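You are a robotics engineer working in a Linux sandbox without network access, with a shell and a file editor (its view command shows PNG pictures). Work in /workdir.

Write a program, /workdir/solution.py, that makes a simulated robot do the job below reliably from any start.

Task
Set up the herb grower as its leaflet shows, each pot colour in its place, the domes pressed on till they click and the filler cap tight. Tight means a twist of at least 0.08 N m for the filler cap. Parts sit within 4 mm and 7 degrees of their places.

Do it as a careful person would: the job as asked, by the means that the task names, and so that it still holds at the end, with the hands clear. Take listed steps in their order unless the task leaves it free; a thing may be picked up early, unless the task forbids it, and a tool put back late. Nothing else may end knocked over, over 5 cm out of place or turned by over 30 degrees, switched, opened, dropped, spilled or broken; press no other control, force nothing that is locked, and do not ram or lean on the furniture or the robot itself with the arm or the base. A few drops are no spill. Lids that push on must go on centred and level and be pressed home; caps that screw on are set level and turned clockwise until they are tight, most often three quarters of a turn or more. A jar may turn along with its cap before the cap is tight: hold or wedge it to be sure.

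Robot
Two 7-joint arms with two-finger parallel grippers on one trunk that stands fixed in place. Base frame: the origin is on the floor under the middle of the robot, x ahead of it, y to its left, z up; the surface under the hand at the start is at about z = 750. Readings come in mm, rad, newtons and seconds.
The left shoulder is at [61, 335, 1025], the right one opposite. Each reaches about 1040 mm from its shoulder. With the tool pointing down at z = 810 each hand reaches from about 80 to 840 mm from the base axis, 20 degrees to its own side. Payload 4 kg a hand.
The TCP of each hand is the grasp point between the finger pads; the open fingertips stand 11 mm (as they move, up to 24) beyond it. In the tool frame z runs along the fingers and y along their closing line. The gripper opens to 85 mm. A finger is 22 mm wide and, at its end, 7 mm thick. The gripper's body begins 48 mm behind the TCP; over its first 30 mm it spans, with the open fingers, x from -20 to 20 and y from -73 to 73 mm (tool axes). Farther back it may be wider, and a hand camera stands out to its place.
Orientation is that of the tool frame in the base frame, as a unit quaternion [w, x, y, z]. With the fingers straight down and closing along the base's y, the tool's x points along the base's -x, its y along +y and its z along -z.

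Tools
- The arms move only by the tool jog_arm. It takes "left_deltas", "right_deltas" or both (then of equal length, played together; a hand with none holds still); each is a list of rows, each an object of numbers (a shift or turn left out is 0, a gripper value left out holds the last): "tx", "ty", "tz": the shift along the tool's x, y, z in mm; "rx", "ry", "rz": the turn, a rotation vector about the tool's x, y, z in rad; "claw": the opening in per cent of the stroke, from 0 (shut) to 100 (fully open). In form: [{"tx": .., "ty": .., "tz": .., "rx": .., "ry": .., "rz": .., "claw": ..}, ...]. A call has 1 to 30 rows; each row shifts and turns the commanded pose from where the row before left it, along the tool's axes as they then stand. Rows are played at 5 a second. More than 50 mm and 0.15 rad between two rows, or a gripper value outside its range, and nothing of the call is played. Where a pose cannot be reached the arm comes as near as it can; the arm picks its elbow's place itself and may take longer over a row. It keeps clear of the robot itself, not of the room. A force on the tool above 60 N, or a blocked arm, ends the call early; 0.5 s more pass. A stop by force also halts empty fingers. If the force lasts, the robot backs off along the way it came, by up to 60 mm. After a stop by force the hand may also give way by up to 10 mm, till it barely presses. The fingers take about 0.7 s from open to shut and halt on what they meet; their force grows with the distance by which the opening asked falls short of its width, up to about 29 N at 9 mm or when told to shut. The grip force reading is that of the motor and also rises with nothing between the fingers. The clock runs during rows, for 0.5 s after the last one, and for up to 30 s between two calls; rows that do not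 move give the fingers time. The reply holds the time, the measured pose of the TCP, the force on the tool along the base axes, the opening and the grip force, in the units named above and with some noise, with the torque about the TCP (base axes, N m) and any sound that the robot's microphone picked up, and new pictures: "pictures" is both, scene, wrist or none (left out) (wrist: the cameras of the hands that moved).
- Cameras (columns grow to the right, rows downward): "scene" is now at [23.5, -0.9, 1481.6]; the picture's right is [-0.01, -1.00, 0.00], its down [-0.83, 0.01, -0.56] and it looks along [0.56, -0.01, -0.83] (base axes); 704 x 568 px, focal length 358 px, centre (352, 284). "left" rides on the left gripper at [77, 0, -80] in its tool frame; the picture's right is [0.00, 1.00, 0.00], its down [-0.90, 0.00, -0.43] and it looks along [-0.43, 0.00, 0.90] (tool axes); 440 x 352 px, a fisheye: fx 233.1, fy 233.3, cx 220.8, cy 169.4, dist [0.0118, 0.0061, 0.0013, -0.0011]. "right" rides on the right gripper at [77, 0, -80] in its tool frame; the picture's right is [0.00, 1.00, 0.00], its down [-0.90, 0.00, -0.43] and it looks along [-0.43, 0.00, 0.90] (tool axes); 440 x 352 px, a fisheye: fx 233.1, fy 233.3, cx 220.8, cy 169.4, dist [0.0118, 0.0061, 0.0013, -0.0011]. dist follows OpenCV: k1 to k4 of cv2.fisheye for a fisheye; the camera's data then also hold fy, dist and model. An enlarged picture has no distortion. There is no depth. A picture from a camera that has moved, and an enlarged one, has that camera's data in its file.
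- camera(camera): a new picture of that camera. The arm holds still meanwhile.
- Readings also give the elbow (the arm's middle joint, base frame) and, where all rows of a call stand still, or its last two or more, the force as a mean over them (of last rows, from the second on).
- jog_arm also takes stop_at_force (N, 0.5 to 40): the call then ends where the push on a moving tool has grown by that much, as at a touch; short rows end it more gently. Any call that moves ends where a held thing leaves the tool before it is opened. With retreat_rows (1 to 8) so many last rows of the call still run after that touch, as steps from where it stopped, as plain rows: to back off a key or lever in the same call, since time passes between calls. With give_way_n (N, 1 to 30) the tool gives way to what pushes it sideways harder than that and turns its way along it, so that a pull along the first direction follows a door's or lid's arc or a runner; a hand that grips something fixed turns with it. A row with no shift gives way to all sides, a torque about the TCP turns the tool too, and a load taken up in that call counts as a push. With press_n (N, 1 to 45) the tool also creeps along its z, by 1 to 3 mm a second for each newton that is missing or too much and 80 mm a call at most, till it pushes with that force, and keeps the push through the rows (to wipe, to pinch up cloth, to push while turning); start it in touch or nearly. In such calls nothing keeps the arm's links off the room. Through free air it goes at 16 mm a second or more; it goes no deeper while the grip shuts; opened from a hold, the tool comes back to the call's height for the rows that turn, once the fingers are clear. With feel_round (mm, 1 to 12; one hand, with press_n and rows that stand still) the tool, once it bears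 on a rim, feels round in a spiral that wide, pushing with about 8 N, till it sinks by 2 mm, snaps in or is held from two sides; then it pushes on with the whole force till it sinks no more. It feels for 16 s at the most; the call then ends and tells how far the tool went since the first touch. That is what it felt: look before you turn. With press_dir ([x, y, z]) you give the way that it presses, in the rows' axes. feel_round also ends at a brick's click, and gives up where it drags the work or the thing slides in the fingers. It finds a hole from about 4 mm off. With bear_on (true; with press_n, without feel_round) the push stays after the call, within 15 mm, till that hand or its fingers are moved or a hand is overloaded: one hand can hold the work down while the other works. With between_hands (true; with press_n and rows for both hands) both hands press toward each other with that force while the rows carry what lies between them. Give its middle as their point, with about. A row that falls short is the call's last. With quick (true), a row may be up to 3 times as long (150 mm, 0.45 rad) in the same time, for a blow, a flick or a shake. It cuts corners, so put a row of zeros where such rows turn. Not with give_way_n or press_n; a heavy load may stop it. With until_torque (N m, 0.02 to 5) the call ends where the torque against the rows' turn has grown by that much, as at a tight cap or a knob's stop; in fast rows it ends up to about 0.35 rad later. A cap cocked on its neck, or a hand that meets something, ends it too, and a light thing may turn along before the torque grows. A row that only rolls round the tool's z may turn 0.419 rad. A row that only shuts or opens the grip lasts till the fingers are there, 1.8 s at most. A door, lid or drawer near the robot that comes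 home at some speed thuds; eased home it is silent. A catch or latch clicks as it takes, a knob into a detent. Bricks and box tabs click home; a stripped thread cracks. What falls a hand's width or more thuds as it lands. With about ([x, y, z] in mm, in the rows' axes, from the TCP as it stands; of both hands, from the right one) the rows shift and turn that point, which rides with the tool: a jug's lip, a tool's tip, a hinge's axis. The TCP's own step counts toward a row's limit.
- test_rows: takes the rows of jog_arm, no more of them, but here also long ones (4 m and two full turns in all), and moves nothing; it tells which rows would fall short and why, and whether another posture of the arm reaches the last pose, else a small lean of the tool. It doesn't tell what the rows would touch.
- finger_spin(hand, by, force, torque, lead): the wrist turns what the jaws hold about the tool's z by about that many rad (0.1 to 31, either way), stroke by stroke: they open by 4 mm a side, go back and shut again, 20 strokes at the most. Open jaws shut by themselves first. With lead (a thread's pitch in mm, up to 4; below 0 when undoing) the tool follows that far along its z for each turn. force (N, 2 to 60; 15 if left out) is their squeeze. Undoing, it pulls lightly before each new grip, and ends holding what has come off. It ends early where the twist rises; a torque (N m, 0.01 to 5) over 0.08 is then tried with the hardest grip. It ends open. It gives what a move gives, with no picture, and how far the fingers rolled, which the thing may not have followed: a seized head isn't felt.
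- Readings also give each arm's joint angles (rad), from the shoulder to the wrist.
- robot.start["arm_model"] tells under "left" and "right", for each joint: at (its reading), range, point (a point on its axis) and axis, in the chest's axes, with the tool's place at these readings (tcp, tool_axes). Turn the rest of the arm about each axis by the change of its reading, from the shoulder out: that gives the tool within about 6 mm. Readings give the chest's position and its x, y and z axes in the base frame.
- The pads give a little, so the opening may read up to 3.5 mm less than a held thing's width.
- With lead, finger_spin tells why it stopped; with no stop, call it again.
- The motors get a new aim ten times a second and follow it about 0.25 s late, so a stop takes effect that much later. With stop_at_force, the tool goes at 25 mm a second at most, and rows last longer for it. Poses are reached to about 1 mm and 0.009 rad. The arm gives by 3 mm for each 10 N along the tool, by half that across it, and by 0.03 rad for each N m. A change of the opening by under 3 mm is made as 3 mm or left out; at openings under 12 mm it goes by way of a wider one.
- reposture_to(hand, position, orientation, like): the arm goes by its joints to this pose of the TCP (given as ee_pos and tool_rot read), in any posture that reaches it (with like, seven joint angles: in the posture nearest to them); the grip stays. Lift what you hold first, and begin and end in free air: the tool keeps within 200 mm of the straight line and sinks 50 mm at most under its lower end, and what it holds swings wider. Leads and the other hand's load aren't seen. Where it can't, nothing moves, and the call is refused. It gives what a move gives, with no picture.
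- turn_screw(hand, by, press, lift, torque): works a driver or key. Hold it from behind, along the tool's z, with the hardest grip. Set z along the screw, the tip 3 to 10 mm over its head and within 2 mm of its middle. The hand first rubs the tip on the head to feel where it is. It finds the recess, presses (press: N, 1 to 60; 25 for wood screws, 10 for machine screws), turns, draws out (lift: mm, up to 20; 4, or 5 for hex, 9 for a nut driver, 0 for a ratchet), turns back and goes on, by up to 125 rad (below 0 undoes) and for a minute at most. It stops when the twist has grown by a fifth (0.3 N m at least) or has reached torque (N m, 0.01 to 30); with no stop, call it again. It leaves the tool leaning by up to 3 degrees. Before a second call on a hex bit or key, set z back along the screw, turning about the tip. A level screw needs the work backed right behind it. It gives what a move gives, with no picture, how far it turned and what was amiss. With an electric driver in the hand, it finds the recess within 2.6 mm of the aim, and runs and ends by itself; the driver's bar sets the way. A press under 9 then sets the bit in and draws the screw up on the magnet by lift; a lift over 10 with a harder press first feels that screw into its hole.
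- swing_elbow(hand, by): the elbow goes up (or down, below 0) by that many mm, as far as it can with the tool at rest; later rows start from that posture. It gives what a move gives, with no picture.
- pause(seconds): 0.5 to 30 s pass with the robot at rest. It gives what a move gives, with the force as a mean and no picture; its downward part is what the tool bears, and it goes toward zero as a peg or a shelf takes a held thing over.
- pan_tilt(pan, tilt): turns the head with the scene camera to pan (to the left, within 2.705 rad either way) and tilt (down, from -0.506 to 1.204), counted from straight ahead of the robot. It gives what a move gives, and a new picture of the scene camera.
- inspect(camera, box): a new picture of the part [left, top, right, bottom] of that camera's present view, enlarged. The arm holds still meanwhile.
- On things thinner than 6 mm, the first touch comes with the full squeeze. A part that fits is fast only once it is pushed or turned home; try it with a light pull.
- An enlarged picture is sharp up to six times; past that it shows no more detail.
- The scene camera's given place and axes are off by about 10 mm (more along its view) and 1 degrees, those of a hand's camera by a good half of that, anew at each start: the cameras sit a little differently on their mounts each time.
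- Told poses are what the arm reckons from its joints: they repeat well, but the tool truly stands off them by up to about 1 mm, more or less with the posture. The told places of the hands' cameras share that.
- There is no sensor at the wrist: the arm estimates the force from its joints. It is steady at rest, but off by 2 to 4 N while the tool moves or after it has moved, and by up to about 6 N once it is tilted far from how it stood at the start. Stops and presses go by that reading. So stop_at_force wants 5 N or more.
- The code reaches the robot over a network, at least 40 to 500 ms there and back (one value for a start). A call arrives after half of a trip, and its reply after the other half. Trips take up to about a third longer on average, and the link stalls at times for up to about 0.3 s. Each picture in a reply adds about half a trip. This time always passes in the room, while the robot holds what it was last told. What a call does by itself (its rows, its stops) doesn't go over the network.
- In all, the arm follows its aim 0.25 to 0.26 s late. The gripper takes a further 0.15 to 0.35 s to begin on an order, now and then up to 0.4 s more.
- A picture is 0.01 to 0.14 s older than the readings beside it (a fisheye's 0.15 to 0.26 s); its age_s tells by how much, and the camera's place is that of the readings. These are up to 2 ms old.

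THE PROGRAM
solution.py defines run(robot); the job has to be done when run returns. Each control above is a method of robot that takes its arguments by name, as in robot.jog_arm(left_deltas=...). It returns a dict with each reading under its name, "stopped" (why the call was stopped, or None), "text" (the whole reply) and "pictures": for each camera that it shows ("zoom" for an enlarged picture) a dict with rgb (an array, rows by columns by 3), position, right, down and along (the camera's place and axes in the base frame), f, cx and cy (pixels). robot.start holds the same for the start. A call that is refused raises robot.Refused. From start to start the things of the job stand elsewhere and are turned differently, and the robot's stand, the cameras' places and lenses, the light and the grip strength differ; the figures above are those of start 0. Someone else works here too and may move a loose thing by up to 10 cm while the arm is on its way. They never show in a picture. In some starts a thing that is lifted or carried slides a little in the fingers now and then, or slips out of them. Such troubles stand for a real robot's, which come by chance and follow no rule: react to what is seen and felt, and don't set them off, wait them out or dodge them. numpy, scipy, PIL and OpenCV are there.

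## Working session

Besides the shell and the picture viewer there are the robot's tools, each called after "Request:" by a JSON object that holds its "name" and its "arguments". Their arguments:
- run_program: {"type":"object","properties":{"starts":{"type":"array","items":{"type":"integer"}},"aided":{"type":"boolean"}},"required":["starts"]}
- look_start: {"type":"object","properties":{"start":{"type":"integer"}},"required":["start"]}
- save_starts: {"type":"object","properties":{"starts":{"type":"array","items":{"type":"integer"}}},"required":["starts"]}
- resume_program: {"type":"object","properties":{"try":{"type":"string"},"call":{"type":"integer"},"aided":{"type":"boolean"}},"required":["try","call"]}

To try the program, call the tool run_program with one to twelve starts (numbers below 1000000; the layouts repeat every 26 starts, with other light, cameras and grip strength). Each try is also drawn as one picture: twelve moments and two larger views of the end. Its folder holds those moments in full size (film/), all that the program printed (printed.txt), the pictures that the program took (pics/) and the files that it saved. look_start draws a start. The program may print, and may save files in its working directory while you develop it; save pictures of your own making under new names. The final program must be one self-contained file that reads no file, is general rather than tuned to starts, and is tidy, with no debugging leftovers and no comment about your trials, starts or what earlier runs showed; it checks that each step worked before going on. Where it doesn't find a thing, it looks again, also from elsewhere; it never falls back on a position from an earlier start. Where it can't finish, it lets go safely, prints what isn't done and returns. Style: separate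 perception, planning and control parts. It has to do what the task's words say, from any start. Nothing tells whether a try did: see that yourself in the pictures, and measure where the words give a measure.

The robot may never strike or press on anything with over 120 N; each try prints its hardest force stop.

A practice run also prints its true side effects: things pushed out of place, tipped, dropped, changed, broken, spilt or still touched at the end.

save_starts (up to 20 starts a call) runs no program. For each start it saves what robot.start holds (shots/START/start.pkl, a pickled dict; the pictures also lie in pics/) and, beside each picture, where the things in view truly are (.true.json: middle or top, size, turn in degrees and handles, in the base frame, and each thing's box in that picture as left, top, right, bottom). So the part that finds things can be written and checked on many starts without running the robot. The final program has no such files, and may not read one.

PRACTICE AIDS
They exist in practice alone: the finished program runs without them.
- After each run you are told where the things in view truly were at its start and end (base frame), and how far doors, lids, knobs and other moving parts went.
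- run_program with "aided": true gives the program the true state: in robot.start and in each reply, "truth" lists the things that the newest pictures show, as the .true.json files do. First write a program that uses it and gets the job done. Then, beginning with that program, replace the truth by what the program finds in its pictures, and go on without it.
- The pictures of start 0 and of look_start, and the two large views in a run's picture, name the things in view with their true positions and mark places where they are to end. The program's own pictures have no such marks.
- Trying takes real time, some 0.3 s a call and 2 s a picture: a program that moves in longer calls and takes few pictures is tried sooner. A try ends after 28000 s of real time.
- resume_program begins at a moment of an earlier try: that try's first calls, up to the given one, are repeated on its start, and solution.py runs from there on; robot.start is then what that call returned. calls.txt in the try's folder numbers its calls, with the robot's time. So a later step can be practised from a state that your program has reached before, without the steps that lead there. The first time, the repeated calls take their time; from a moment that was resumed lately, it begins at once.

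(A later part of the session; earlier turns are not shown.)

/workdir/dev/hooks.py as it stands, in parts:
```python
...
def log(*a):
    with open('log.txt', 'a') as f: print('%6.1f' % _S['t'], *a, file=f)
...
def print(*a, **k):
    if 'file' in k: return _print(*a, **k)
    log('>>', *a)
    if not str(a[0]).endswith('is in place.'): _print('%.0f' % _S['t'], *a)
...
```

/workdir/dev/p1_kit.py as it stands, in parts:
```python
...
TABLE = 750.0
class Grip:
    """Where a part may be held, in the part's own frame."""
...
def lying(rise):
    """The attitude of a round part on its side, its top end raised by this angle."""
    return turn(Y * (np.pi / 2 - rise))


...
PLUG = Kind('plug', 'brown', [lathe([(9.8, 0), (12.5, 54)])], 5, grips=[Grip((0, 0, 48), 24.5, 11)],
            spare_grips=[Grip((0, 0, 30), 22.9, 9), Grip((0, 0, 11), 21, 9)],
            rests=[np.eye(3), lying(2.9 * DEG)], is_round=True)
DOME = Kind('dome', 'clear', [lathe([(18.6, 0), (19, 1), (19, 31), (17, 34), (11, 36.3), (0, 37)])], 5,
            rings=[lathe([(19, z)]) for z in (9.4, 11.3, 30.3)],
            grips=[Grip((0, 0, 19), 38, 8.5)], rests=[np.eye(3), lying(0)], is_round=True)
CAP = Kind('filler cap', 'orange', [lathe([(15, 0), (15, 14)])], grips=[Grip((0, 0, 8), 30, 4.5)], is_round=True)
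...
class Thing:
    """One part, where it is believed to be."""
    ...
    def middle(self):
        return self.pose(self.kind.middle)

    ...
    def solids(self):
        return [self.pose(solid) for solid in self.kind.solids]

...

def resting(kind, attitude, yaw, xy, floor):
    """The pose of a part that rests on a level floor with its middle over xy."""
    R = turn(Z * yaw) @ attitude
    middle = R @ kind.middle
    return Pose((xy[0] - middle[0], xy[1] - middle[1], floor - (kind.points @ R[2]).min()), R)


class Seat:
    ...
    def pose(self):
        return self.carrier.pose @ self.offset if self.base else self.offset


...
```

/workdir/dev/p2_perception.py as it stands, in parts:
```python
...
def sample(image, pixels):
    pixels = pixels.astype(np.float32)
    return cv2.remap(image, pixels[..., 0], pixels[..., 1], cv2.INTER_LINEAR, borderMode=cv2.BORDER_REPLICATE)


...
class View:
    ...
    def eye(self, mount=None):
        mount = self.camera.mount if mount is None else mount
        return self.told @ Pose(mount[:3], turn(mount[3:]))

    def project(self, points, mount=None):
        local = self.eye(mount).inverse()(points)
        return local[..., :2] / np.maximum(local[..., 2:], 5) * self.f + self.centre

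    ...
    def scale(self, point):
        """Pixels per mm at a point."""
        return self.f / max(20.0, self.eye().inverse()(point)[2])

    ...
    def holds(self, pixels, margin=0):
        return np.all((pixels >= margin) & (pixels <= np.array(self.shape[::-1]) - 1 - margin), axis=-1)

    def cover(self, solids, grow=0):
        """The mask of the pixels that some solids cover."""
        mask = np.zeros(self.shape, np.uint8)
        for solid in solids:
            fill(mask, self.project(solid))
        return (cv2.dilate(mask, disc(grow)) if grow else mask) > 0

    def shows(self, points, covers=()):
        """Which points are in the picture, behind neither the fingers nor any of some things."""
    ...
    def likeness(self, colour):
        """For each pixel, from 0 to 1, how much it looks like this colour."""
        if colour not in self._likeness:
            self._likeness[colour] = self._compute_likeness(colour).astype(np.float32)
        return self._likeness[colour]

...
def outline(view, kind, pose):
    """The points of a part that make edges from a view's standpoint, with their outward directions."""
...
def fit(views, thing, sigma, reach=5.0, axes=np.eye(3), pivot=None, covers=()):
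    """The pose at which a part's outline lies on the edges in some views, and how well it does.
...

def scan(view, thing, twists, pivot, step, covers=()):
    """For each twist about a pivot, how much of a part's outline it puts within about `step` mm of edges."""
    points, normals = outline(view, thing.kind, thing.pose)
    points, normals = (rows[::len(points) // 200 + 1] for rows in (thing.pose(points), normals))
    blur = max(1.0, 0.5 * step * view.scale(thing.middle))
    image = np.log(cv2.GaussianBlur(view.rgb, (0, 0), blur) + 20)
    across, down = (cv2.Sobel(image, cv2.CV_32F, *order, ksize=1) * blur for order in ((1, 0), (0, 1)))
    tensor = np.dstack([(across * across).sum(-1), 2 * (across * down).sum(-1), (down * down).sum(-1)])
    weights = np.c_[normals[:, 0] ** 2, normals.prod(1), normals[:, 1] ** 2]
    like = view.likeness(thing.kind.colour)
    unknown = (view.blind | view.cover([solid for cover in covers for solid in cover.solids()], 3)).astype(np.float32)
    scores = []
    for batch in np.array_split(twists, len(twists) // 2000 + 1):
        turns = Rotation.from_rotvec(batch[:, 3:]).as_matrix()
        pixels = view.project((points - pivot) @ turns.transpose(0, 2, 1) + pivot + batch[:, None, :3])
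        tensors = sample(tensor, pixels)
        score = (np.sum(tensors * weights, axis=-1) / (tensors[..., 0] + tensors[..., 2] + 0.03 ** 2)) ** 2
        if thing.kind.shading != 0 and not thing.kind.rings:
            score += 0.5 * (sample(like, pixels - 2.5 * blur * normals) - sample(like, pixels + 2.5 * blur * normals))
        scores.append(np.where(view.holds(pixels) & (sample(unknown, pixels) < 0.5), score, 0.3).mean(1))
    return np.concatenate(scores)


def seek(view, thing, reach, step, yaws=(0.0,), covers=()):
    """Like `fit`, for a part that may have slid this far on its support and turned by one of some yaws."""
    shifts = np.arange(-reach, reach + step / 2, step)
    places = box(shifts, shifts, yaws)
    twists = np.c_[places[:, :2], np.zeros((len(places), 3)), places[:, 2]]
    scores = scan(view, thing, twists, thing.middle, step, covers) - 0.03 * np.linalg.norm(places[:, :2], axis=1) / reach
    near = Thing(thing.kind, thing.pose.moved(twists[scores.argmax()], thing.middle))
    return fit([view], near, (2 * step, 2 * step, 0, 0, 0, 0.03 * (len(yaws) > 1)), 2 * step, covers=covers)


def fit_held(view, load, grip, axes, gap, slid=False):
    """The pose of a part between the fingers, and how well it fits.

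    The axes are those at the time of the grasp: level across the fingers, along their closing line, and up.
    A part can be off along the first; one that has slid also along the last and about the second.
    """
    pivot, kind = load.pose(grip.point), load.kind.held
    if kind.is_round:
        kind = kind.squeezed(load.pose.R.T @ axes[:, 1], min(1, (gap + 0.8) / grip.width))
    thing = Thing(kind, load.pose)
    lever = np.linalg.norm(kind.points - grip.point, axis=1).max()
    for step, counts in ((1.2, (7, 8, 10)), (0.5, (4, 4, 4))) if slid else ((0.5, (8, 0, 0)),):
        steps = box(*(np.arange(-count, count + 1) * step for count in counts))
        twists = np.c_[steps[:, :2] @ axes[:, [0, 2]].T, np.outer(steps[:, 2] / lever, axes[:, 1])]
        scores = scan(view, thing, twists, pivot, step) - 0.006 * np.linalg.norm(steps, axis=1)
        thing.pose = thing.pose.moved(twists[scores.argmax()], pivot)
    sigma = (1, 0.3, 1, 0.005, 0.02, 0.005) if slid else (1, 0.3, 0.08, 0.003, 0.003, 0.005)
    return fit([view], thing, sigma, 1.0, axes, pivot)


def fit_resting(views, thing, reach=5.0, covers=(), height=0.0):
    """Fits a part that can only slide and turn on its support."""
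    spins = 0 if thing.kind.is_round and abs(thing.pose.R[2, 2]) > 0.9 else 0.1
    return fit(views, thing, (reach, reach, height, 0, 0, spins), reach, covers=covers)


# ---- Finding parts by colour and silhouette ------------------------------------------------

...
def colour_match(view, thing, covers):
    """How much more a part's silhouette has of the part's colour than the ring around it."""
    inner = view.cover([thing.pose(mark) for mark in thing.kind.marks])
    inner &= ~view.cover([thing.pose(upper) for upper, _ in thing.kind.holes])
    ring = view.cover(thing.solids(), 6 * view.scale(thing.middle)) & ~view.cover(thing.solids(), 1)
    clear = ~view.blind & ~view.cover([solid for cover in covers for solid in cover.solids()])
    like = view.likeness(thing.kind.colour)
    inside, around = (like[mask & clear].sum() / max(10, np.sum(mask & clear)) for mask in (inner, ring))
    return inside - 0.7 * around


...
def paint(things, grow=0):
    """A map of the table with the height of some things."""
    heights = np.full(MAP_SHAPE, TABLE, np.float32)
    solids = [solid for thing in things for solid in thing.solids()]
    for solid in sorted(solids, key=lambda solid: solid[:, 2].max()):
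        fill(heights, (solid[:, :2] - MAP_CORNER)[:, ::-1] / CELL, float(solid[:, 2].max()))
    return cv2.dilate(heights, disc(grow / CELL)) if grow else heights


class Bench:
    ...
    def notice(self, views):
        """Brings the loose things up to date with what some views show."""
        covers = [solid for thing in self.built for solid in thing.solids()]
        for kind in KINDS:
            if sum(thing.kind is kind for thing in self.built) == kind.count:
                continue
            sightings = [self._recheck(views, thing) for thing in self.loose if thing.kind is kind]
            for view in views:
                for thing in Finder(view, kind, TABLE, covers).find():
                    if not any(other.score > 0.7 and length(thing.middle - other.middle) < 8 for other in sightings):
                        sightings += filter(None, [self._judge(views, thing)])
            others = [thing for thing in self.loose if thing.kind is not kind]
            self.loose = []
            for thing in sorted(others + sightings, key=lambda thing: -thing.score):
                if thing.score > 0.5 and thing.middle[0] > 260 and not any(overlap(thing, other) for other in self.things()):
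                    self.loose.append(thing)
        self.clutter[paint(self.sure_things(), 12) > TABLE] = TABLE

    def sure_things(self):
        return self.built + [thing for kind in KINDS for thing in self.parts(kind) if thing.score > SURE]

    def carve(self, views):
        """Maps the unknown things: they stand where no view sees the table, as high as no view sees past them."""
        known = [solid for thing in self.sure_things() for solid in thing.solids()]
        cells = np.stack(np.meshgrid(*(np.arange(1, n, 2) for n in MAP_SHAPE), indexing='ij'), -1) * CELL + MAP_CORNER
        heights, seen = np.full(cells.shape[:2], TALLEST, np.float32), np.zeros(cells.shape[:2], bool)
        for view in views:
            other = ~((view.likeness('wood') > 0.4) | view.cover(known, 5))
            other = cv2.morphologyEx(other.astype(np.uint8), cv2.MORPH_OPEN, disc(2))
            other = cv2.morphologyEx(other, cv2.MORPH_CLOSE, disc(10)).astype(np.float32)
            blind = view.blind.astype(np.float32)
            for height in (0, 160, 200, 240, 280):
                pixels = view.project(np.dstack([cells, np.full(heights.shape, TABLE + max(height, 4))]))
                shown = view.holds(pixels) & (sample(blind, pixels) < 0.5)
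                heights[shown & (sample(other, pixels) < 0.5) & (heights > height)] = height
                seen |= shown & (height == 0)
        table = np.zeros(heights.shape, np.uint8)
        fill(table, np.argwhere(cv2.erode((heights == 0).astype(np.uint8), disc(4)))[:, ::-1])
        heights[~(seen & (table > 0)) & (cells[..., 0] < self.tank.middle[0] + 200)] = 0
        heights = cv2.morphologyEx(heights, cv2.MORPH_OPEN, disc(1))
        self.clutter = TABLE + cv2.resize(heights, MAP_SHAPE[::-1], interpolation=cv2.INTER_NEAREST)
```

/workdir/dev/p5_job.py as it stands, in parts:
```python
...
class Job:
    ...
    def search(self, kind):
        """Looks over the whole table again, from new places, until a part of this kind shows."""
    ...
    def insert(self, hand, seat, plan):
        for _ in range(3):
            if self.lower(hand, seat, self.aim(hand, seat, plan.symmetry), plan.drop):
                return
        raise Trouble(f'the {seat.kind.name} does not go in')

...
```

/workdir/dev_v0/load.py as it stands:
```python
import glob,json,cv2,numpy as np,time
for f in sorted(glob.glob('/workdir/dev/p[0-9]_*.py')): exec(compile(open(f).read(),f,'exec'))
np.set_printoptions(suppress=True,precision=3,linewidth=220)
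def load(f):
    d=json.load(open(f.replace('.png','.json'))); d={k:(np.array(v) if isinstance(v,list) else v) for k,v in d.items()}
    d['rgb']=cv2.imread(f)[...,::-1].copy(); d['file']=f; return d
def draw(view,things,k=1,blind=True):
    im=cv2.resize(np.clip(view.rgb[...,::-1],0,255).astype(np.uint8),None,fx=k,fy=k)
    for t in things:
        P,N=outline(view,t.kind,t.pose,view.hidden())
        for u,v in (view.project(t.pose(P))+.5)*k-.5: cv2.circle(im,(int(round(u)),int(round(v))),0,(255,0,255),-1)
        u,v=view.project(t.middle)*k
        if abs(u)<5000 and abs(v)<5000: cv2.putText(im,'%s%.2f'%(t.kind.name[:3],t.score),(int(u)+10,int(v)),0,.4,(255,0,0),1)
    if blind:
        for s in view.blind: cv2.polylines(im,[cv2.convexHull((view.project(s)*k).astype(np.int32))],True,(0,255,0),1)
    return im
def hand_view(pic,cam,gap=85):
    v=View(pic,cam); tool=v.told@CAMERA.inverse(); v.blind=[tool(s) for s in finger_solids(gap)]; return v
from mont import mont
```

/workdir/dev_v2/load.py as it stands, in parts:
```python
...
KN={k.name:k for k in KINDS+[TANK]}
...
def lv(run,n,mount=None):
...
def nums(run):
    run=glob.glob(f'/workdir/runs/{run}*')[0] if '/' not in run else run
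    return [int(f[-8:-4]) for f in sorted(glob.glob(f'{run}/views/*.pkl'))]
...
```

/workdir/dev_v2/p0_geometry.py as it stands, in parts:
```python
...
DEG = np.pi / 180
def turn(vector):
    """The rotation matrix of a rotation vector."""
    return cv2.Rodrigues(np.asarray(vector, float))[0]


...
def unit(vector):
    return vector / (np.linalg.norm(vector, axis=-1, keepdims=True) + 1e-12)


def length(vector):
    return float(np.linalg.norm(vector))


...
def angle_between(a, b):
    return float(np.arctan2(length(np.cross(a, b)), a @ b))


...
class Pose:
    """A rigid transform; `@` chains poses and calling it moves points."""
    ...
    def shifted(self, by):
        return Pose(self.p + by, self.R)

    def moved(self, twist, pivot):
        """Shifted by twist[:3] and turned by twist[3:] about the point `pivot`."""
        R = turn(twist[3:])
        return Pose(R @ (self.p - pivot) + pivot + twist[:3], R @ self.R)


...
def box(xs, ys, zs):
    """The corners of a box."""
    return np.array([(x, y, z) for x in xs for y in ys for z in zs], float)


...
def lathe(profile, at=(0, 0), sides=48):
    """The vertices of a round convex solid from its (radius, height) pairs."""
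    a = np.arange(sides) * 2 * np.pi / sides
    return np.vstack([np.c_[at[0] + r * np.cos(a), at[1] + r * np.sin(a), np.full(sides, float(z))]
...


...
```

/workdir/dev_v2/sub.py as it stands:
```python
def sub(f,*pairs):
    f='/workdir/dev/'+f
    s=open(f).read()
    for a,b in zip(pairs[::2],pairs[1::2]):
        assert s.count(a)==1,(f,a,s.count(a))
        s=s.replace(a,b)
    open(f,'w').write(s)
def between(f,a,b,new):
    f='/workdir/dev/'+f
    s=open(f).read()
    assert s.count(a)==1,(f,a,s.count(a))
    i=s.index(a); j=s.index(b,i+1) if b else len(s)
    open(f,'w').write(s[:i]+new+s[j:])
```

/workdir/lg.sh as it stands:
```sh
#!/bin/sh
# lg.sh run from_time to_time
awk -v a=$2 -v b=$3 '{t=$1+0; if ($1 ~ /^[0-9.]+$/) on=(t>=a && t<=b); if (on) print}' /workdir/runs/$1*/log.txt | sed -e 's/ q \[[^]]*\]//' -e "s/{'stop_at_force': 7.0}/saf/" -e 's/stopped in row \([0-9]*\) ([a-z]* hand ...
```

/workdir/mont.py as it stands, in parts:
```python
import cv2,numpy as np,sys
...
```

View /workdir/tmp/a.png

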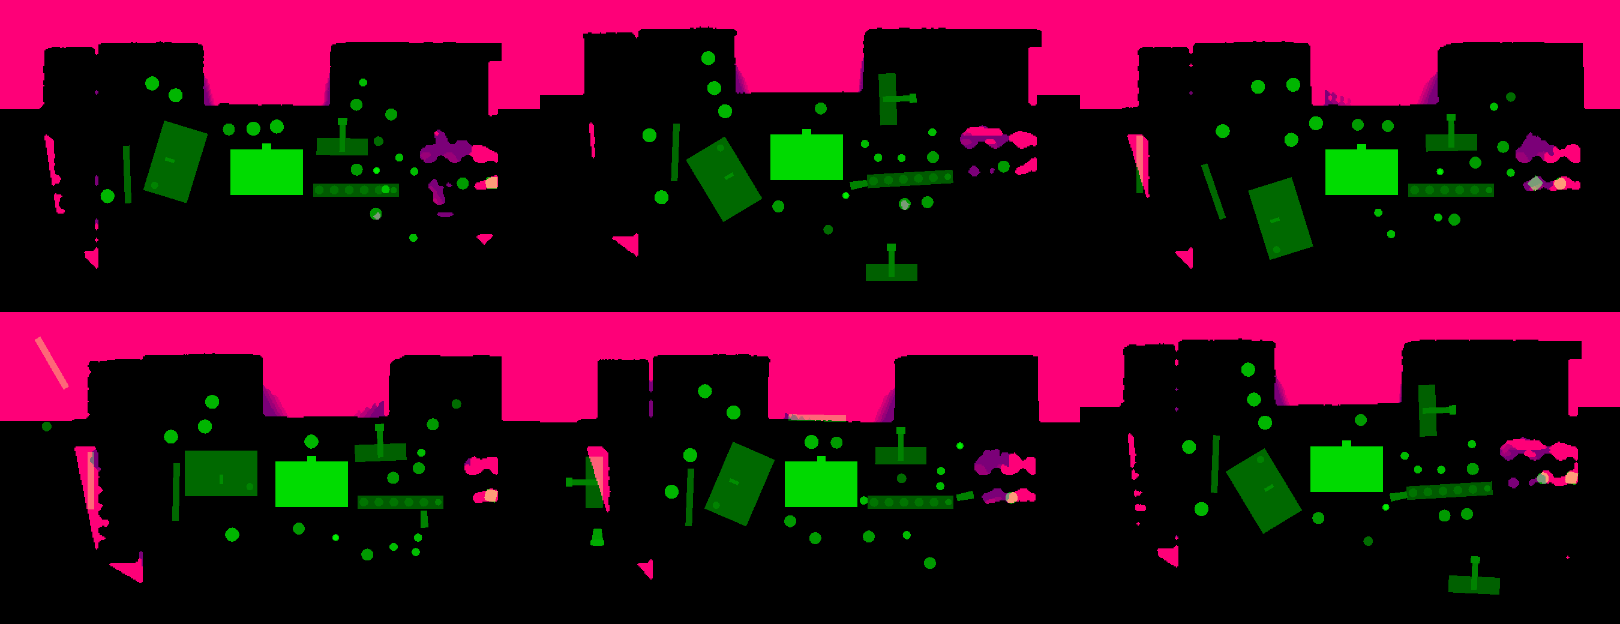

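```bash
cd /workdir && cp -r dev dev_v3 && grep -h "notice \[[0-9]*\]" runs/01[56]*/log.txt | grep -o "[a-z ]* \[[^]]*\] \(tilt [0-9]* \)\?[01]\.[0-9]*" | awk '{k=$1" "$2; if($2 ~ /^\[/) k=$1; print k, $NF}' | sort | awk '{k=$0; sub(/ [^ ]*$/,"",k); a[k]=a[k]" "$NF} END{for(k in a) print k":"a[k]}' | cut -c1-900; ./lg.sh 016_start46 0 2000 | grep -n "plan\|>>" | tail -30
```

```text
s level: 0.87 0.88
s filler: 0.60 0.90 0.90 0.92 0.92 0.94 0.95 0.95 0.96
pot deck: 0.83 0.85 0.88 0.90 0.91
s dome: 0.55 0.57 0.69 0.70 0.72 0.73 0.74 0.74 0.74 0.77 0.77 0.78 0.78 0.79 0.79 0.80 0.80 0.81 0.81 0.82 0.84 0.85 0.85 0.86 0.86 0.86 0.86 0.87 0.88 0.88 0.89 0.90 0.90 0.93 0.99
notice: 0.1 0.1 0.1 0.1 0.1 0.2 0.2 0.2 0.2 0.2 0.2 0.2 0.2 0.2 0.2 0.2 0.2 0.2 0.2 0.2 0.2 0.2 0.3 0.3 0.3 0.3 0.3 0.3 0.3 0.3 0.3 0.3 0.3 0.3 0.3 0.3 0.3 0.3 0.3 0.4 0.4 0.4 0.4 0.4 0.4 0.4 0.4 0.4 0.4 0.4 0.4 0.4 0.4 0.4 0.4 0.4 0.4 0.4 0.4 0.5 0.5 0.5 0.5 0.5 0.5 0.5 0.5 0.5 0.5 0.5 0.5 0.5 0.5 0.5 0.5 0.5 0.5 0.5 0.5 0.5 0.5 0.5 0.6 0.6 0.6 0.6 0.6 0.6 0.6 0.6 0.6 0.6 0.6 0.6 0.6 0.6 0.7 0.7 0.7 0.7 0.7 0.7 0.8 0.8 0.8 0.8 0.8 0.8 0.8 0.8 0.8 0.9 0.9 0.9 1.0 1.0 1.0 1.0 1.1 1.1 1.1 1.1 1.2 1.3 1.4 1.4 1.4 1.5 1.6 1.8 1.9
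level float: 0.81 0.81 0.84 0.86 0.88 0.90 0.92
green pot: 0.54 0.75 0.80 0.85 0.89
lamp pole: 0.54 0.54 0.55 0.56 0.58 0.59 0.59 0.59 0.63 0.63 0.63 0.63 0.63 0.64 0.64 0.66 0.66 0.66 0.66 0.67 0.74 0.74 0.80 0.84 0.91
s pot: 0.83 0.87 0.94
purple pot: 0.76 0.81 0.83
s purple: 0.83 0.85 0.91 0.93 0.95
s lamp: 0.73 0.75 0.80 0.81 0.83 0.86 0.91 0.91 0.92 0.95 0.95 0.95 0.96 0.96 0.96 0.96 0.96 0.97 0.97 0.97
s rack: 0.87 0.89 0.94 0.96
s plug: 0.82 0.83 0.86 0.87 0.88 0.88 0.89 0.89 0.90 0.90 0.91 0.91 0.92 0.93 0.94 0.95 0.95 0.96 0.96 0.97 0.97 0.97 0.98 0.98 0.98 0.98 0.98 0.98 0.98 0.98 0.99 0.99
s green: 0.75 0.83 0.85 0.85 0.87 0.87 0.87 0.88 0.88 0.88 0.96 0.96 0.97 0.97 0.97
filler cap: 0.74 0.82 0.83 0.89
dome: 0.50 0.50 0.51 0.51 0.51 0.51 0.51 0.51 0.52 0.52 0.53 0.54 0.54 0.54 0.54 0.55 0.57 0.57 0.57 0.58 0.59 0.59 0.60 0.60 0.60 0.60 0.62 0.63 0.65 0.65 0.68 0.70 0.70 0.70 0.71 0.71 0.73 0.74 0.74 0.76 0.76 0.76 0.78 0.81 0.81 0.82 0.82 0.84 0.85 0.86 0.87 0.88
yellow pot: 0.72 0.83 0.91 0.93 0.95
s yellow: 0.82 0.87 0.88 0.89 0.91 0.92 0.92 0.94 0.95 0.96 0.97 0.97 0.97 0.98 0.98
rack: 0.78 0.79 0.81 0.92
plug: 0.53 0.57 0.78 0.78 0.79 0.83 0.85 0.87 0.89 0.89 0.89 0.90 0.92 0.94 0.94 0.95 0.95
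233: 317.0 plan plug [ 510.8 -172.5 777. ] 0.5s NONE
234: 317.0 plan plug [ 558.5 -435.3 777. ] 0.8s cost 1.3 side -1 pick [ 558.5 -435.3 810.9] yaw 0 tilt 0 gap 50 drop 12.2 -> seat [595.2 -41.8 848.1] yaw 30 tilt 0
237: 322.0 plan plug [ 557.9 -435.6 777. ] 0.7s cost 1.3 side -1 pick [ 557.9 -435.6 810.9] yaw 0 tilt 0 gap 50 drop 12.2 -> seat [595.2 -41.8 848.1] yaw 30 tilt 0
255: 343.5 >> The plug is in place.
257: 343.5 plan plug [ 510.8 -172.5 777. ] 0.5s NONE
258: 343.5 plan plug [ 608.6 -438.1 777. ] 0.8s cost 1.1 side -1 pick [ 608.6 -438.1 810.9] yaw 0 tilt 0 gap 50 drop 12.2 -> seat [ 595. -116.6 848.1] yaw 30 tilt 0
261: 348.1 plan plug [ 608.1 -437.9 777. ] 0.7s cost 1.1 side -1 pick [ 608.1 -437.9 810.9] yaw 0 tilt 0 gap 50 drop 12.2 -> seat [ 595. -116.6 848.1] yaw 30 tilt 0
279: 369.1 >> The plug is in place.
281: 369.1 plan plug [ 510.8 -172.5 777. ] 0.5s NONE
282: 369.1 plan plug [ 524.8 -518. 761.2] 6.6s cost 10.6 side -1 pick [ 530.4 -546.4 777.4] yaw 101 tilt 35 gap 50 drop 0.0 -> STOP [ 420. -426.9 806.7] yaw 90 tilt -52
285: 380.2 plan plug [ 525.1 -520.1 761.2] 6.9s cost 10.6 side -1 pick [ 530.3 -548.6 777.4] yaw 100 tilt 35 gap 50 drop 0.0 -> STOP [ 420. -426.9 806.7] yaw 90 tilt -52
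290: 393.1 >> The fingers missed the plug.
292: 394.6 plan plug [ 510.8 -172.5 777. ] 0.5s NONE
293: 394.6 plan plug [ 525.1 -520.1 761.2] 6.4s cost 10.8 side -1 pick [ 530.3 -548.6 777.4] yaw -80 tilt -35 gap 50 drop 0.0 -> STOP [ 580. -426.9 806.7] yaw -90 tilt 52
297: 409.9 plan plug [ 525.4 -518.1 761.2] 6.4s cost 10.8 side -1 pick [ 530.7 -546.6 777.4] yaw -80 tilt -35 gap 50 drop 0.0 -> STOP [ 580. -426.9 806.7] yaw -90 tilt 52
302: 422.9 >> The fingers missed the plug.
304: 424.3 plan plug [ 510.8 -172.5 777. ] 0.6s NONE
305: 424.3 plan plug [ 525.4 -518.1 761.2] 10.0s cost 13.6 side -1 pick [ 530.7 -546.6 777.4] yaw 100 tilt 35 gap 50 drop 0.0 -> STOP [ 420. -426.9 806.7] yaw 90 tilt -52
308: 441.7 plan plug [ 525. -520.1 761.2] 8.6s cost 13.8 side -1 pick [ 529.8 -546.5 777.8] yaw -80 tilt -25 gap 50 drop 0.0 -> STOP [ 576. -256.4 804.7] yaw 75 tilt 62
321: 481.2 plan plug [ 510.8 -172.5 777. ] 0.5s NONE
322: 481.2 plan plug [ 580.2 -241.7 776.9] 1.3s cost 1.4 side -1 pick [ 580.2 -241.5 810.8] yaw 30 tilt 0 gap 50 drop 12.3 -> seat [530.4 -1.2 848.1] yaw 75 tilt 0
325: 486.6 plan plug [ 578.3 -241.7 777.1] 1.2s cost 1.4 side -1 pick [ 578.3 -241.6 811. ] yaw 30 tilt 0 gap 50 drop 12.3 -> seat [530.4 -1.2 848.1] yaw 75 tilt 0
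343: 507.4 >> The plug is in place.
345: 507.4 plan plug [ 510.8 -172.5 777. ] 0.6s NONE
346: 507.4 >> Starting this step anew: no grasp on a plug is free.
394: 543.2 plan plug [ 510.4 -172.1 777. ] 0.5s NONE
395: 543.2 >> Starting this step anew: no grasp on a plug is free.
443: 590.0 plan plug [ 510.9 -171.7 777. ] 0.5s NONE
444: 590.0 >> Giving up: no grasp on a plug is free.
447: 607.5 >> Not in place: plug, dome, dome, dome, dome, dome, filler cap, level float, lamp pole, lamp.
```

```bash
cd /workdir && python3 - <<'E'
exec(open('/workdir/dev/load.py').read())
P=np.array([511,-181,779.])
for run,P in (('016_start46',P),):
  for n in nums(run):
    v=lv(run,n)
    pts=P+lathe([(8,-15),(8,20)],sides=6)
    s=v.shows(pts,v.built+([v.load] if v.load else [])).mean()
    if s>.7: print(run,n,'scale %.1f'%v.scale(P),'dir',unit(v.eye().p-P),s)
E
```

```text
016_start46 19 scale 0.7 dir [-0.09 -0.47  0.88] 1.0
016_start46 25 scale 0.7 dir [0.45 0.06 0.89] 1.0
016_start46 28 scale 0.7 dir [-0.1   0.07  0.99] 1.0
016_start46 42 scale 1.1 dir [0.27 0.23 0.93] 0.8333333333333334
016_start46 184 scale 1.8 dir [-0.02  0.23  0.97] 1.0
016_start46 280 scale 1.7 dir [ 0.62 -0.07  0.78] 0.75
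016_start46 321 scale 0.7 dir [ 0.45 -0.05  0.89] 1.0
016_start46 324 scale 0.7 dir [-0.1  -0.05  0.99] 1.0
016_start46 350 scale 0.7 dir [ 0.45 -0.05  0.89] 1.0
016_start46 353 scale 0.7 dir [-0.1  -0.05  0.99] 1.0
```

```bash
cd /workdir && python3 - <<'E'
import sys; sys.path.insert(0,'dev')
from sub import *
between('p2_perception.py','def scan(view','def seek(','''class Scanner:
    """Scores poses of a part by how much of its outline they put within about `step` mm of edges in a view."""

    def __init__(self, view, thing, step, covers=()):
        self.view = view
        self.blur = max(1.0, 0.5 * step * view.scale(thing.middle))
        image = np.log(cv2.GaussianBlur(view.rgb, (0, 0), self.blur) + 20)
        across, down = (cv2.Sobel(image, cv2.CV_32F, *order, ksize=1) * self.blur for order in ((1, 0), (0, 1)))
        self.tensor = np.dstack([(across * across).sum(-1), 2 * (across * down).sum(-1), (down * down).sum(-1)])
        self.unknown = (view.blind | view.cover(solids_of(covers), 3)).astype(np.float32)

    def scores(self, thing, twists, pivot, samples=200):
        """The score of the part as each of some twists about a pivot moves it."""
        points, normals = outline(self.view, thing.kind, thing.pose)
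        points, normals = (rows[::len(points) // samples + 1] for rows in (thing.pose(points), normals))
        weights = np.c_[normals[:, 0] ** 2, normals.prod(1), normals[:, 1] ** 2]
        like, aside = self.view.likeness(thing.kind.colour), 2.5 * self.blur * normals
        scores = []
        for batch in np.array_split(twists, len(twists) // 2000 + 1):
            turns = Rotation.from_rotvec(batch[:, 3:]).as_matrix()
            pixels = self.view.project((points - pivot) @ turns.transpose(0, 2, 1) + pivot + batch[:, None, :3])
            tensors = sample(self.tensor, pixels)
            score = (np.sum(tensors * weights, axis=-1) / (tensors[..., 0] + tensors[..., 2] + 0.03 ** 2)) ** 2
            if thing.kind.shading != 0 and not thing.kind.rings:
                score += 0.5 * (sample(like, pixels - aside) - sample(like, pixels + aside))
            scores.append(np.where(self.view.holds(pixels) & (sample(self.unknown, pixels) < 0.5), score, 0.3).mean(1))
        return np.concatenate(scores)


''')
sub('p2_perception.py',
'''    scores = scan(view, thing, twists, thing.middle, step, covers) - 0.03 * np.linalg.norm(places[:, :2], axis=1) / reach
''','''    scores = Scanner(view, thing, step, covers).scores(thing, twists, thing.middle)
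    scores -= 0.03 * np.linalg.norm(places[:, :2], axis=1) / reach
''',
"scores = scan(view, thing, twists, pivot, step) - 0.006","scores = Scanner(view, thing, step).scores(thing, twists, pivot) - 0.006",
"~view.cover([solid for cover in covers for solid in cover.solids()])","~view.cover(solids_of(covers))",
"    solids = [solid for thing in things for solid in thing.solids()]\n    for solid in sorted(solids,","    for solid in sorted(solids_of(things),",
"covers = [solid for thing in self.built for solid in thing.solids()]","covers = solids_of(self.built)",
"known = [solid for thing in self.sure_things() for solid in thing.solids()]","known = solids_of(self.sure_things())",
'''# ---- Finding parts by colour and silhouette''','''def fit_free(views, thing, covers=()):
    """Fits a round part that may stand, lie or lean in any way, to views from several sides."""
    kind, guesses = thing.kind, []
    scanners = [Scanner(view, thing, 4, [cover for cover in covers if cover.top > thing.middle[2]]) for view in views]
    steps = np.arange(-16, 17, 4)
    twists = np.c_[box(steps, steps, steps), np.zeros((len(steps) ** 3, 3))]
    for tilt in np.arange(0, 181, 22.5) * DEG:
        for yaw in np.linspace(0, 2 * np.pi, max(1, round(16 * np.sin(tilt))), endpoint=False):
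            R = turn(Z * yaw) @ turn(Y * tilt)
            guess = Thing(kind, Pose(thing.middle - R @ kind.middle, R))
            scores = sum(scanner.scores(guess, twists, thing.middle, 50) for scanner in scanners)
            guesses.append((scores.max(), guess.pose.shifted(twists[scores.argmax(), :3])))
    poses = [pose for _, pose in sorted(guesses, key=lambda guess: -guess[0])[:8]]
    poses += [pose @ Pose().moved(np.r_[0, 0, 0, Y * np.pi], kind.middle) for pose in poses]
    fits = [fit(views, Thing(kind, pose), (3, 3, 3, 0.15, 0.15, 0.15), 5.0, covers=covers) for pose in poses]
    return max(fits, key=lambda result: result[1])


# ---- Finding parts by colour and silhouette''')
sub('p1_kit.py','''def resting(kind,''','''def solids_of(things):
    return [solid for thing in things for solid in thing.solids()]


def resting(kind,''',
"grips=[Grip((0, 0, 19), 38, 8.5)], rests=[np.eye(3), lying(0)], is_round=True)","grips=[Grip((0, 0, 19), 38, 8.5)], rests=[np.eye(3), lying(0), turn(Y * np.pi)], is_round=True)")
E
cat > t19.py <<'E'
exec(open('/workdir/dev/load.py').read())
def go(run,ns,kind,P,out):
    V=[lv(run,n) for n in ns]; th=Thing(kind,Pose(np.array(P)-kind.middle))
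    cov=V[-1].built
    t0=time.time(); pose,q=fit_free(V,th,cov); r=Thing(kind,pose)
    print('%.1fs'%(time.time()-t0),'q %.2f'%q,r.middle,'axis',pose.R[:,2],'tilt %.0f'%np.degrees(angle_between(pose.R[:,2],Z)),'bottom %.1f'%r.bottom)
    ims=[]
    for v in V:
        k=max(1,int(5/v.scale(r.middle))); im=draw(v,[(r,M)],cov,k); u,w=(v.project(r.middle)*k).astype(int)
        im=cv2.copyMakeBorder(im,200,200,200,200,0); ims.append(im[w:w+400,u:u+400])
    out.append(np.hstack(ims+[np.zeros_like(ims[0])]*(3-len(ims))))
if __name__=='__main__':
    out=[]
    go('016_start46',[42,184,280],PLUG,(510.8,-172.5,777),out)
    cv2.imwrite('tmp/a.png',np.vstack(out))
E
python3 t19.py; ./lg.sh 016_start47 0 3000 250| grep -n "notice\|>>" | tail -22
```

```text
1.3s q 0.78 [ 510.9  -181.69  780.13] axis [-0.    0.39  0.92] tilt 23 bottom 751.4
478: 664.5 >> The fingers missed the dome.
488: 685.3 notice [437] 1.9s dome [ 643.2 -660.9 769. ] tilt 90 0.86; lamp pole [ 800.7 -826.2 756. ] tilt 90 0.63; dome [ 573.9 -608.2 769. ] tilt 90 0.51; dome [ 995. -806.1 768.5] 0.51
494: 702.8 >> Starting this step anew: the right arm does not reach [ 640. -664. 827.].
500: 718.7 notice [447, 450, 453, 456] 11.4s rack [ 542.7 -331.6 762.5] 0.96
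520: 743.2 notice [461, 464, 467, 470] 10.3s lamp [ 811.1 -293.1 765.9] 0.95
539: 759.0 notice [473] 0.4s filler cap [374.3 -59. 757. ] 0.96; dome [ 374.6 -106.6 768.5] 0.60
541: 761.5 notice [476] 1.5s filler cap [373.9 -58.8 757. ] 0.92; level float [ 487.1 -120.4 790. ] 0.86; dome [ 374.2 -107.1 768.5] 0.70
544: 771.9 notice [479] 2.0s dome [ 643.6 -660.7 769. ] tilt 90 0.87; lamp pole [ 800.7 -826.2 756. ] tilt 90 0.63; dome [ 997.6 -808.3 768.5] 0.60; dome [1006.3 -958.2 768.5] 0.57; dome [1036.9 -818. 768.5] 0.54
550: 787.0 >> The fingers missed the dome.
560: 808.4 notice [494] 2.0s dome [ 635.6 -652.5 769. ] tilt 90 0.81; lamp pole [ 800.7 -826.2 756. ] tilt 90 0.63; dome [ 997.6 -808.3 768.5] 0.60; dome [1006.3 -958.2 768.5] 0.57; dome [1036.9 -818. 768.5] 0.54; dome [ 575. -701.1 769. ] tilt 90 0.53
563: 816.3 >> Starting this step anew: the right arm was stopped: S10 (right hand): the force on the tool passed its limit at 60 N (the readings are from after the stop) 
569: 830.0 notice [501, 504, 507, 510] 11.3s lamp [ 811.1 -293.1 765.9] 0.95
592: 858.5 notice [516, 519, 522, 525] 10.8s lamp [ 811.1 -292.5 765.9] 0.96
612: 879.1 notice [528] 1.1s dome [ 636.5 -652.7 768.5] 0.69
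614: 885.1 notice [531] 2.2s dome [ 635.9 -653.4 768.5] 0.74; lamp pole [ 800.7 -826.2 756. ] tilt 90 0.63; lamp pole [ 570.5 -858.7 756. ] tilt 90 0.59; dome [ 578.9 -704. 769. ] tilt 90 0.57
617: 902.8 notice [534] 2.0s dome [ 636.4 -654.4 768.5] 0.74; lamp pole [ 667.2 -861. 756. ] tilt 90 0.66
623: 926.8 >> The fingers missed the dome.
632: 951.3 notice [548] 1.4s dome [ 636.3 -654.3 768.5] 0.73; lamp pole [ 667.2 -861. 756. ] tilt 90 0.66
641: 975.9 >> The fingers missed the dome.
645: 993.6 notice [561] 1.4s lamp [ 811.1 -292.5 765.9] 0.96; dome [ 635. -654.2 768.5] 0.76; dome [ 572.8 -598.7 769. ] tilt 90 0.52
651:1009.8 >> Giving up: the right arm does not reach [ 635. -653. 825.].
653:1014.0 >> Not in place: dome, dome, filler cap, level float, lamp pole, lamp.
```

View /workdir/tmp/a.png

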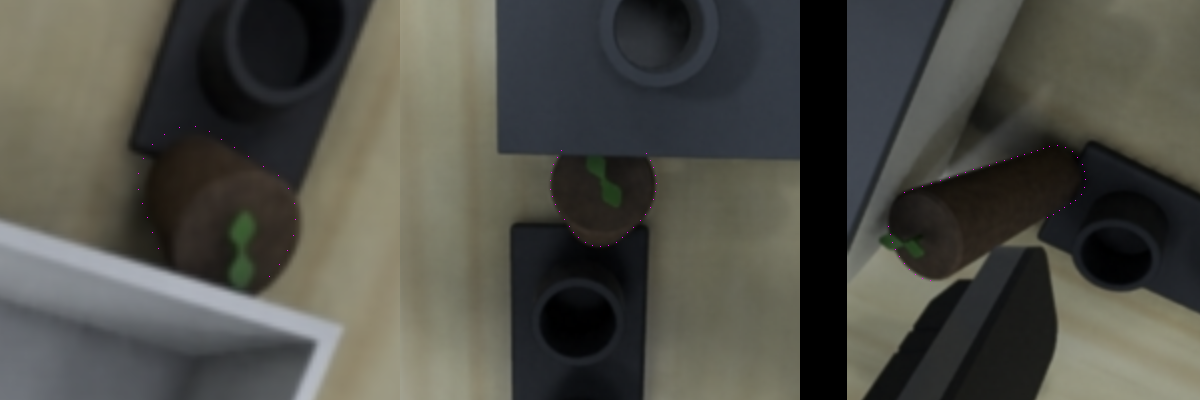

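```bash
cd /workdir && python3 - <<'E'
exec(open('/workdir/t19.py').read().split("if __name__")[0])
run='016_start47'
for P in (np.array([374,-107,769.]),np.array([643,-661,769.])):
  L=[]
  for n in nums(run):
    if n<380: continue
    v=lv(run,n)
    pts=P+lathe([(12,-15),(12,15)],sides=6)
    s=v.shows(pts,v.built+([v.load] if v.load else [])).mean()
    if s>.7: print(run,n,'scale %.1f'%v.scale(P),'dir',unit(v.eye().p-P),s)
out=[]
go(run,[473,476,453],DOME,(374,-107,769),out)
go(run,[437,479],DOME,(643,-661,769),out)
cv2.imwrite('tmp/a.png',np.vstack(out))
E
```

```text
016_start47 470 scale 0.7 dir [ 0.18 -0.21  0.96] 1.0
016_start47 473 scale 2.1 dir [0.1  0.35 0.93] 1.0
016_start47 476 scale 1.1 dir [0.1  0.34 0.93] 1.0
016_start47 510 scale 0.7 dir [0.17 0.53 0.83] 0.8333333333333334
016_start47 525 scale 0.7 dir [ 0.18 -0.21  0.96] 1.0
016_start47 407 scale 1.3 dir [-0.28  0.19  0.94] 1.0
016_start47 410 scale 1.1 dir [-0.41  0.04  0.91] 1.0
016_start47 413 scale 0.8 dir [ 0.01 -0.01  1.  ] 1.0
016_start47 416 scale 8.5 dir [0.35 0.27 0.9 ] 1.0
016_start47 422 scale 0.8 dir [ 0.01 -0.01  1.  ] 1.0
016_start47 425 scale 9.3 dir [-0.2  -0.26  0.95] 1.0
016_start47 437 scale 1.1 dir [-0.25 -0.01  0.97] 1.0
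016_start47 461 scale 0.7 dir [-0.33  0.3   0.89] 1.0
016_start47 464 scale 0.7 dir [0.22 0.31 0.93] 1.0
016_start47 479 scale 1.1 dir [-0.25 -0.    0.97] 1.0
016_start47 482 scale 8.2 dir [-0.41 -0.5   0.76] 1.0
016_start47 494 scale 1.1 dir [-0.25 -0.01  0.97] 1.0
016_start47 516 scale 0.7 dir [-0.33  0.3   0.9 ] 1.0
016_start47 519 scale 0.7 dir [0.22 0.31 0.93] 1.0
016_start47 528 scale 1.8 dir [-0.45 -0.42  0.79] 1.0
016_start47 531 scale 1.1 dir [-0.3   0.02  0.95] 1.0
016_start47 534 scale 1.3 dir [-0.29  0.17  0.94] 1.0
016_start47 537 scale 8.8 dir [ 0.34 -0.07  0.94] 0.9166666666666666
016_start47 548 scale 1.3 dir [-0.29  0.17  0.94] 1.0
016_start47 555 scale 8.9 dir [ 0.17 -0.3   0.94] 0.9166666666666666
016_start47 561 scale 1.1 dir [-0.24 -0.12  0.96] 1.0
1.2s q 0.98 [ 374.8  -106.03  767.42] axis [-0.    0.01 -1.  ] tilt 179 bottom 748.9Traceback (most recent call last):
  File "<stdin>", line 12, in <module>
  File "<string>", line 11, in go
    return _nx.concatenate(arrs, 1, dtype=dtype, casting=casting)
           ~~~~~~~~~~~~~~~^^^^^^^^^^^^^^^^^^^^^^^^^^^^^^^^^^^^^^^
ValueError: all the input array dimensions except for the concatenation axis must match exactly, but along dimension 0, the array at index 0 has size 400 and the array at index 2 has size 122
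```

View /workdir/tmp/a.png

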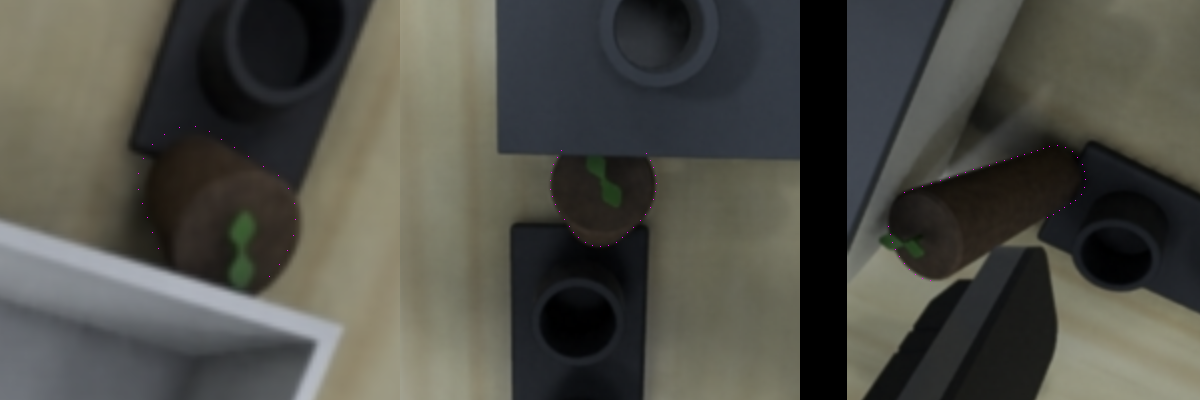

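```bash
cd /workdir && python3 - <<'E'
import sys; sys.path.insert(0,'dev')
from sub import *
sub('p1_kit.py',"rests=[np.eye(3), lying(0), turn(Y * np.pi)], is_round=True)\nCAP","rests=[np.eye(3), lying(0)], is_round=True)\nCAP")
E
cat > t20.py <<'E'
exec(open('/workdir/dev/load.py').read())
import re,collections
Q=collections.defaultdict(list)
for run in sorted(glob.glob('runs/01[156]*')):
    L=open(run+'/log.txt').read().split('\n')
    for i,l in enumerate(L):
        m=re.search(r'notice \[(\d+)\]',l)
        if not m or i+1>=len(L): continue
        p=re.search(r'plan ([a-z ]+) \[([^]]*)\]',L[i+1])
        if not p: continue
        try: v=lv(run,int(m.group(1)))
        except Exception as e: continue
        kind=KN[p.group(1)]; P=np.array(p.group(2).split(),float)
        if not kind.is_round or v.scale(P)<1.5 or length(v.project(P)-np.array(v.shape[::-1])/2)>200: continue
        c=[t for t in v.loose if t.kind is kind and length(t.middle-P)<15]
        if not c: continue
        t=c[0]; t=Thing(kind,t.pose.shifted(P-t.middle))
        if not t.upright: continue
        _,q=fit_resting([v],t,5.0,v.built)
        _,qf=fit_resting([v],Thing(kind,resting(kind,turn(Y*np.pi),0,P[:2],t.bottom)),5.0,v.built)
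        Q[kind.name.split()[-1]].append((q,qf,run[5:],v.n))
for k in Q: print(k,' '.join('%.2f/%.2f'%r[:2] for r in sorted(Q[k]))); print('   ',sorted(Q[k])[:3])
v=lv('016_start47',473); P=np.array([374.6,-106.6,768.5])
for R in (np.eye(3),turn(Y*np.pi)): print(fit_resting([v],Thing(DOME,resting(DOME,R,0,P[:2],TABLE)),5.0,v.built)[1])
for n in (184,280,42):
  v=lv('016_start46',n); print(fit_resting([v],Thing(PLUG,resting(PLUG,np.eye(3),0,(511,-173),TABLE)),5.0,v.built)[1])
E
python3 t20.py
```

```text
pot 0.43/0.45 0.74/0.35 0.78/0.30 0.85/0.36 0.86/0.52 0.86/0.51 0.87/0.53 0.87/0.34 0.87/0.32 0.87/0.54 0.88/0.38 0.88/0.45 0.89/0.49 0.89/0.40 0.91/0.45 0.91/0.41 0.92/0.34 0.92/0.39 0.92/0.42 0.93/0.45 0.94/0.46 0.95/0.38 0.95/0.48 0.95/0.41 0.96/0.40 0.96/0.31 0.96/0.39 0.96/0.48 0.97/0.54 0.97/0.45 0.97/0.38 0.97/0.41 0.97/0.35 0.97/0.37 0.99/0.54 0.99/0.43 1.00/0.38 1.00/0.43 1.00/0.45 1.00/0.49 1.00/0.51 1.00/0.56 1.00/0.56 1.00/0.56 1.00/0.56 1.00/0.57 1.00/0.57 1.00/0.59 1.00/0.60 1.00/0.62 1.00/0.62 1.00/0.65
    [(np.float64(0.43037974683544306), np.float64(0.4520547945205479), '011_start4', 110), (np.float64(0.7397260273972602), np.float64(0.35294117647058826), '015_start3', 123), (np.float64(0.7792207792207793), np.float64(0.3013698630136986), '016_start46', 73)]
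plug 0.59/0.49 0.83/0.42 0.83/0.53 0.83/0.38 0.84/0.31 0.84/0.31 0.85/0.40 0.87/0.37 0.87/0.40 0.87/0.48 0.87/0.31 0.87/0.43 0.87/0.43 0.88/0.39 0.88/0.39 0.88/0.41 0.88/0.47 0.88/0.49 0.90/0.51 0.90/0.55 0.91/0.40 0.92/0.51 0.98/0.39 0.98/0.43 1.00/0.23 1.00/0.39 1.00/0.41 1.00/0.43 1.00/0.44 1.00/0.45 1.00/0.45 1.00/0.47 1.00/0.47 1.00/0.47 1.00/0.48 1.00/0.49 1.00/0.50 1.00/0.51 1.00/0.51 1.00/0.56
    [(np.float64(0.5925925925925926), np.float64(0.49056603773584906), '011_start4', 173), (np.float64(0.8269230769230769), np.float64(0.42), '016_start47', 276), (np.float64(0.8269230769230769), np.float64(0.5294117647058824), '016_start47', 238)]
dome 0.61/0.56 0.71/0.44 0.73/0.47 0.74/0.42 0.76/0.48 0.76/0.44 0.78/0.63 0.79/0.34 0.81/0.54 0.82/0.51 0.82/0.52 0.83/0.54 0.84/0.53 0.84/0.29 0.84/0.60 0.84/0.65 0.85/0.53 0.87/0.47 0.89/0.34 0.91/0.44 0.91/0.52 0.94/0.52 0.94/0.39 0.95/0.45 0.95/0.48 0.95/0.41 0.96/0.39 0.96/0.40 0.97/0.40 0.97/0.49 0.98/0.46 1.00/0.47 1.00/0.49
    [(np.float64(0.6060606060606061), np.float64(0.5606060606060606), '015_start3', 332), (np.float64(0.7142857142857143), np.float64(0.4444444444444444), '016_start47', 357), (np.float64(0.7285714285714285), np.float64(0.4657534246575342), '016_start47', 393)]
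cap 0.84/0.84 0.86/0.84 0.86/0.86 0.91/0.93 0.94/0.94 0.94/0.96 0.98/0.98 0.98/0.98 0.98/0.98
    [(np.float64(0.8431372549019608), np.float64(0.8431372549019608), '015_start9', 389), (np.float64(0.8571428571428571), np.float64(0.8367346938775511), '011_start2', 399), (np.float64(0.8627450980392157), np.float64(0.8627450980392157), '011_start0', 393)]
float 1.00/0.41 1.00/0.46 1.00/0.50 1.00/0.52 1.00/0.69
    [(np.float64(1.0), np.float64(0.4074074074074074), '011_start2', 420), (np.float64(1.0), np.float64(0.46153846153846156), '011_start0', 446), (np.float64(1.0), np.float64(0.5), '015_start9', 420)]
0.7246376811594203
0.9722222222222222
0.8709677419354839
0.3617021276595745
0.55
```

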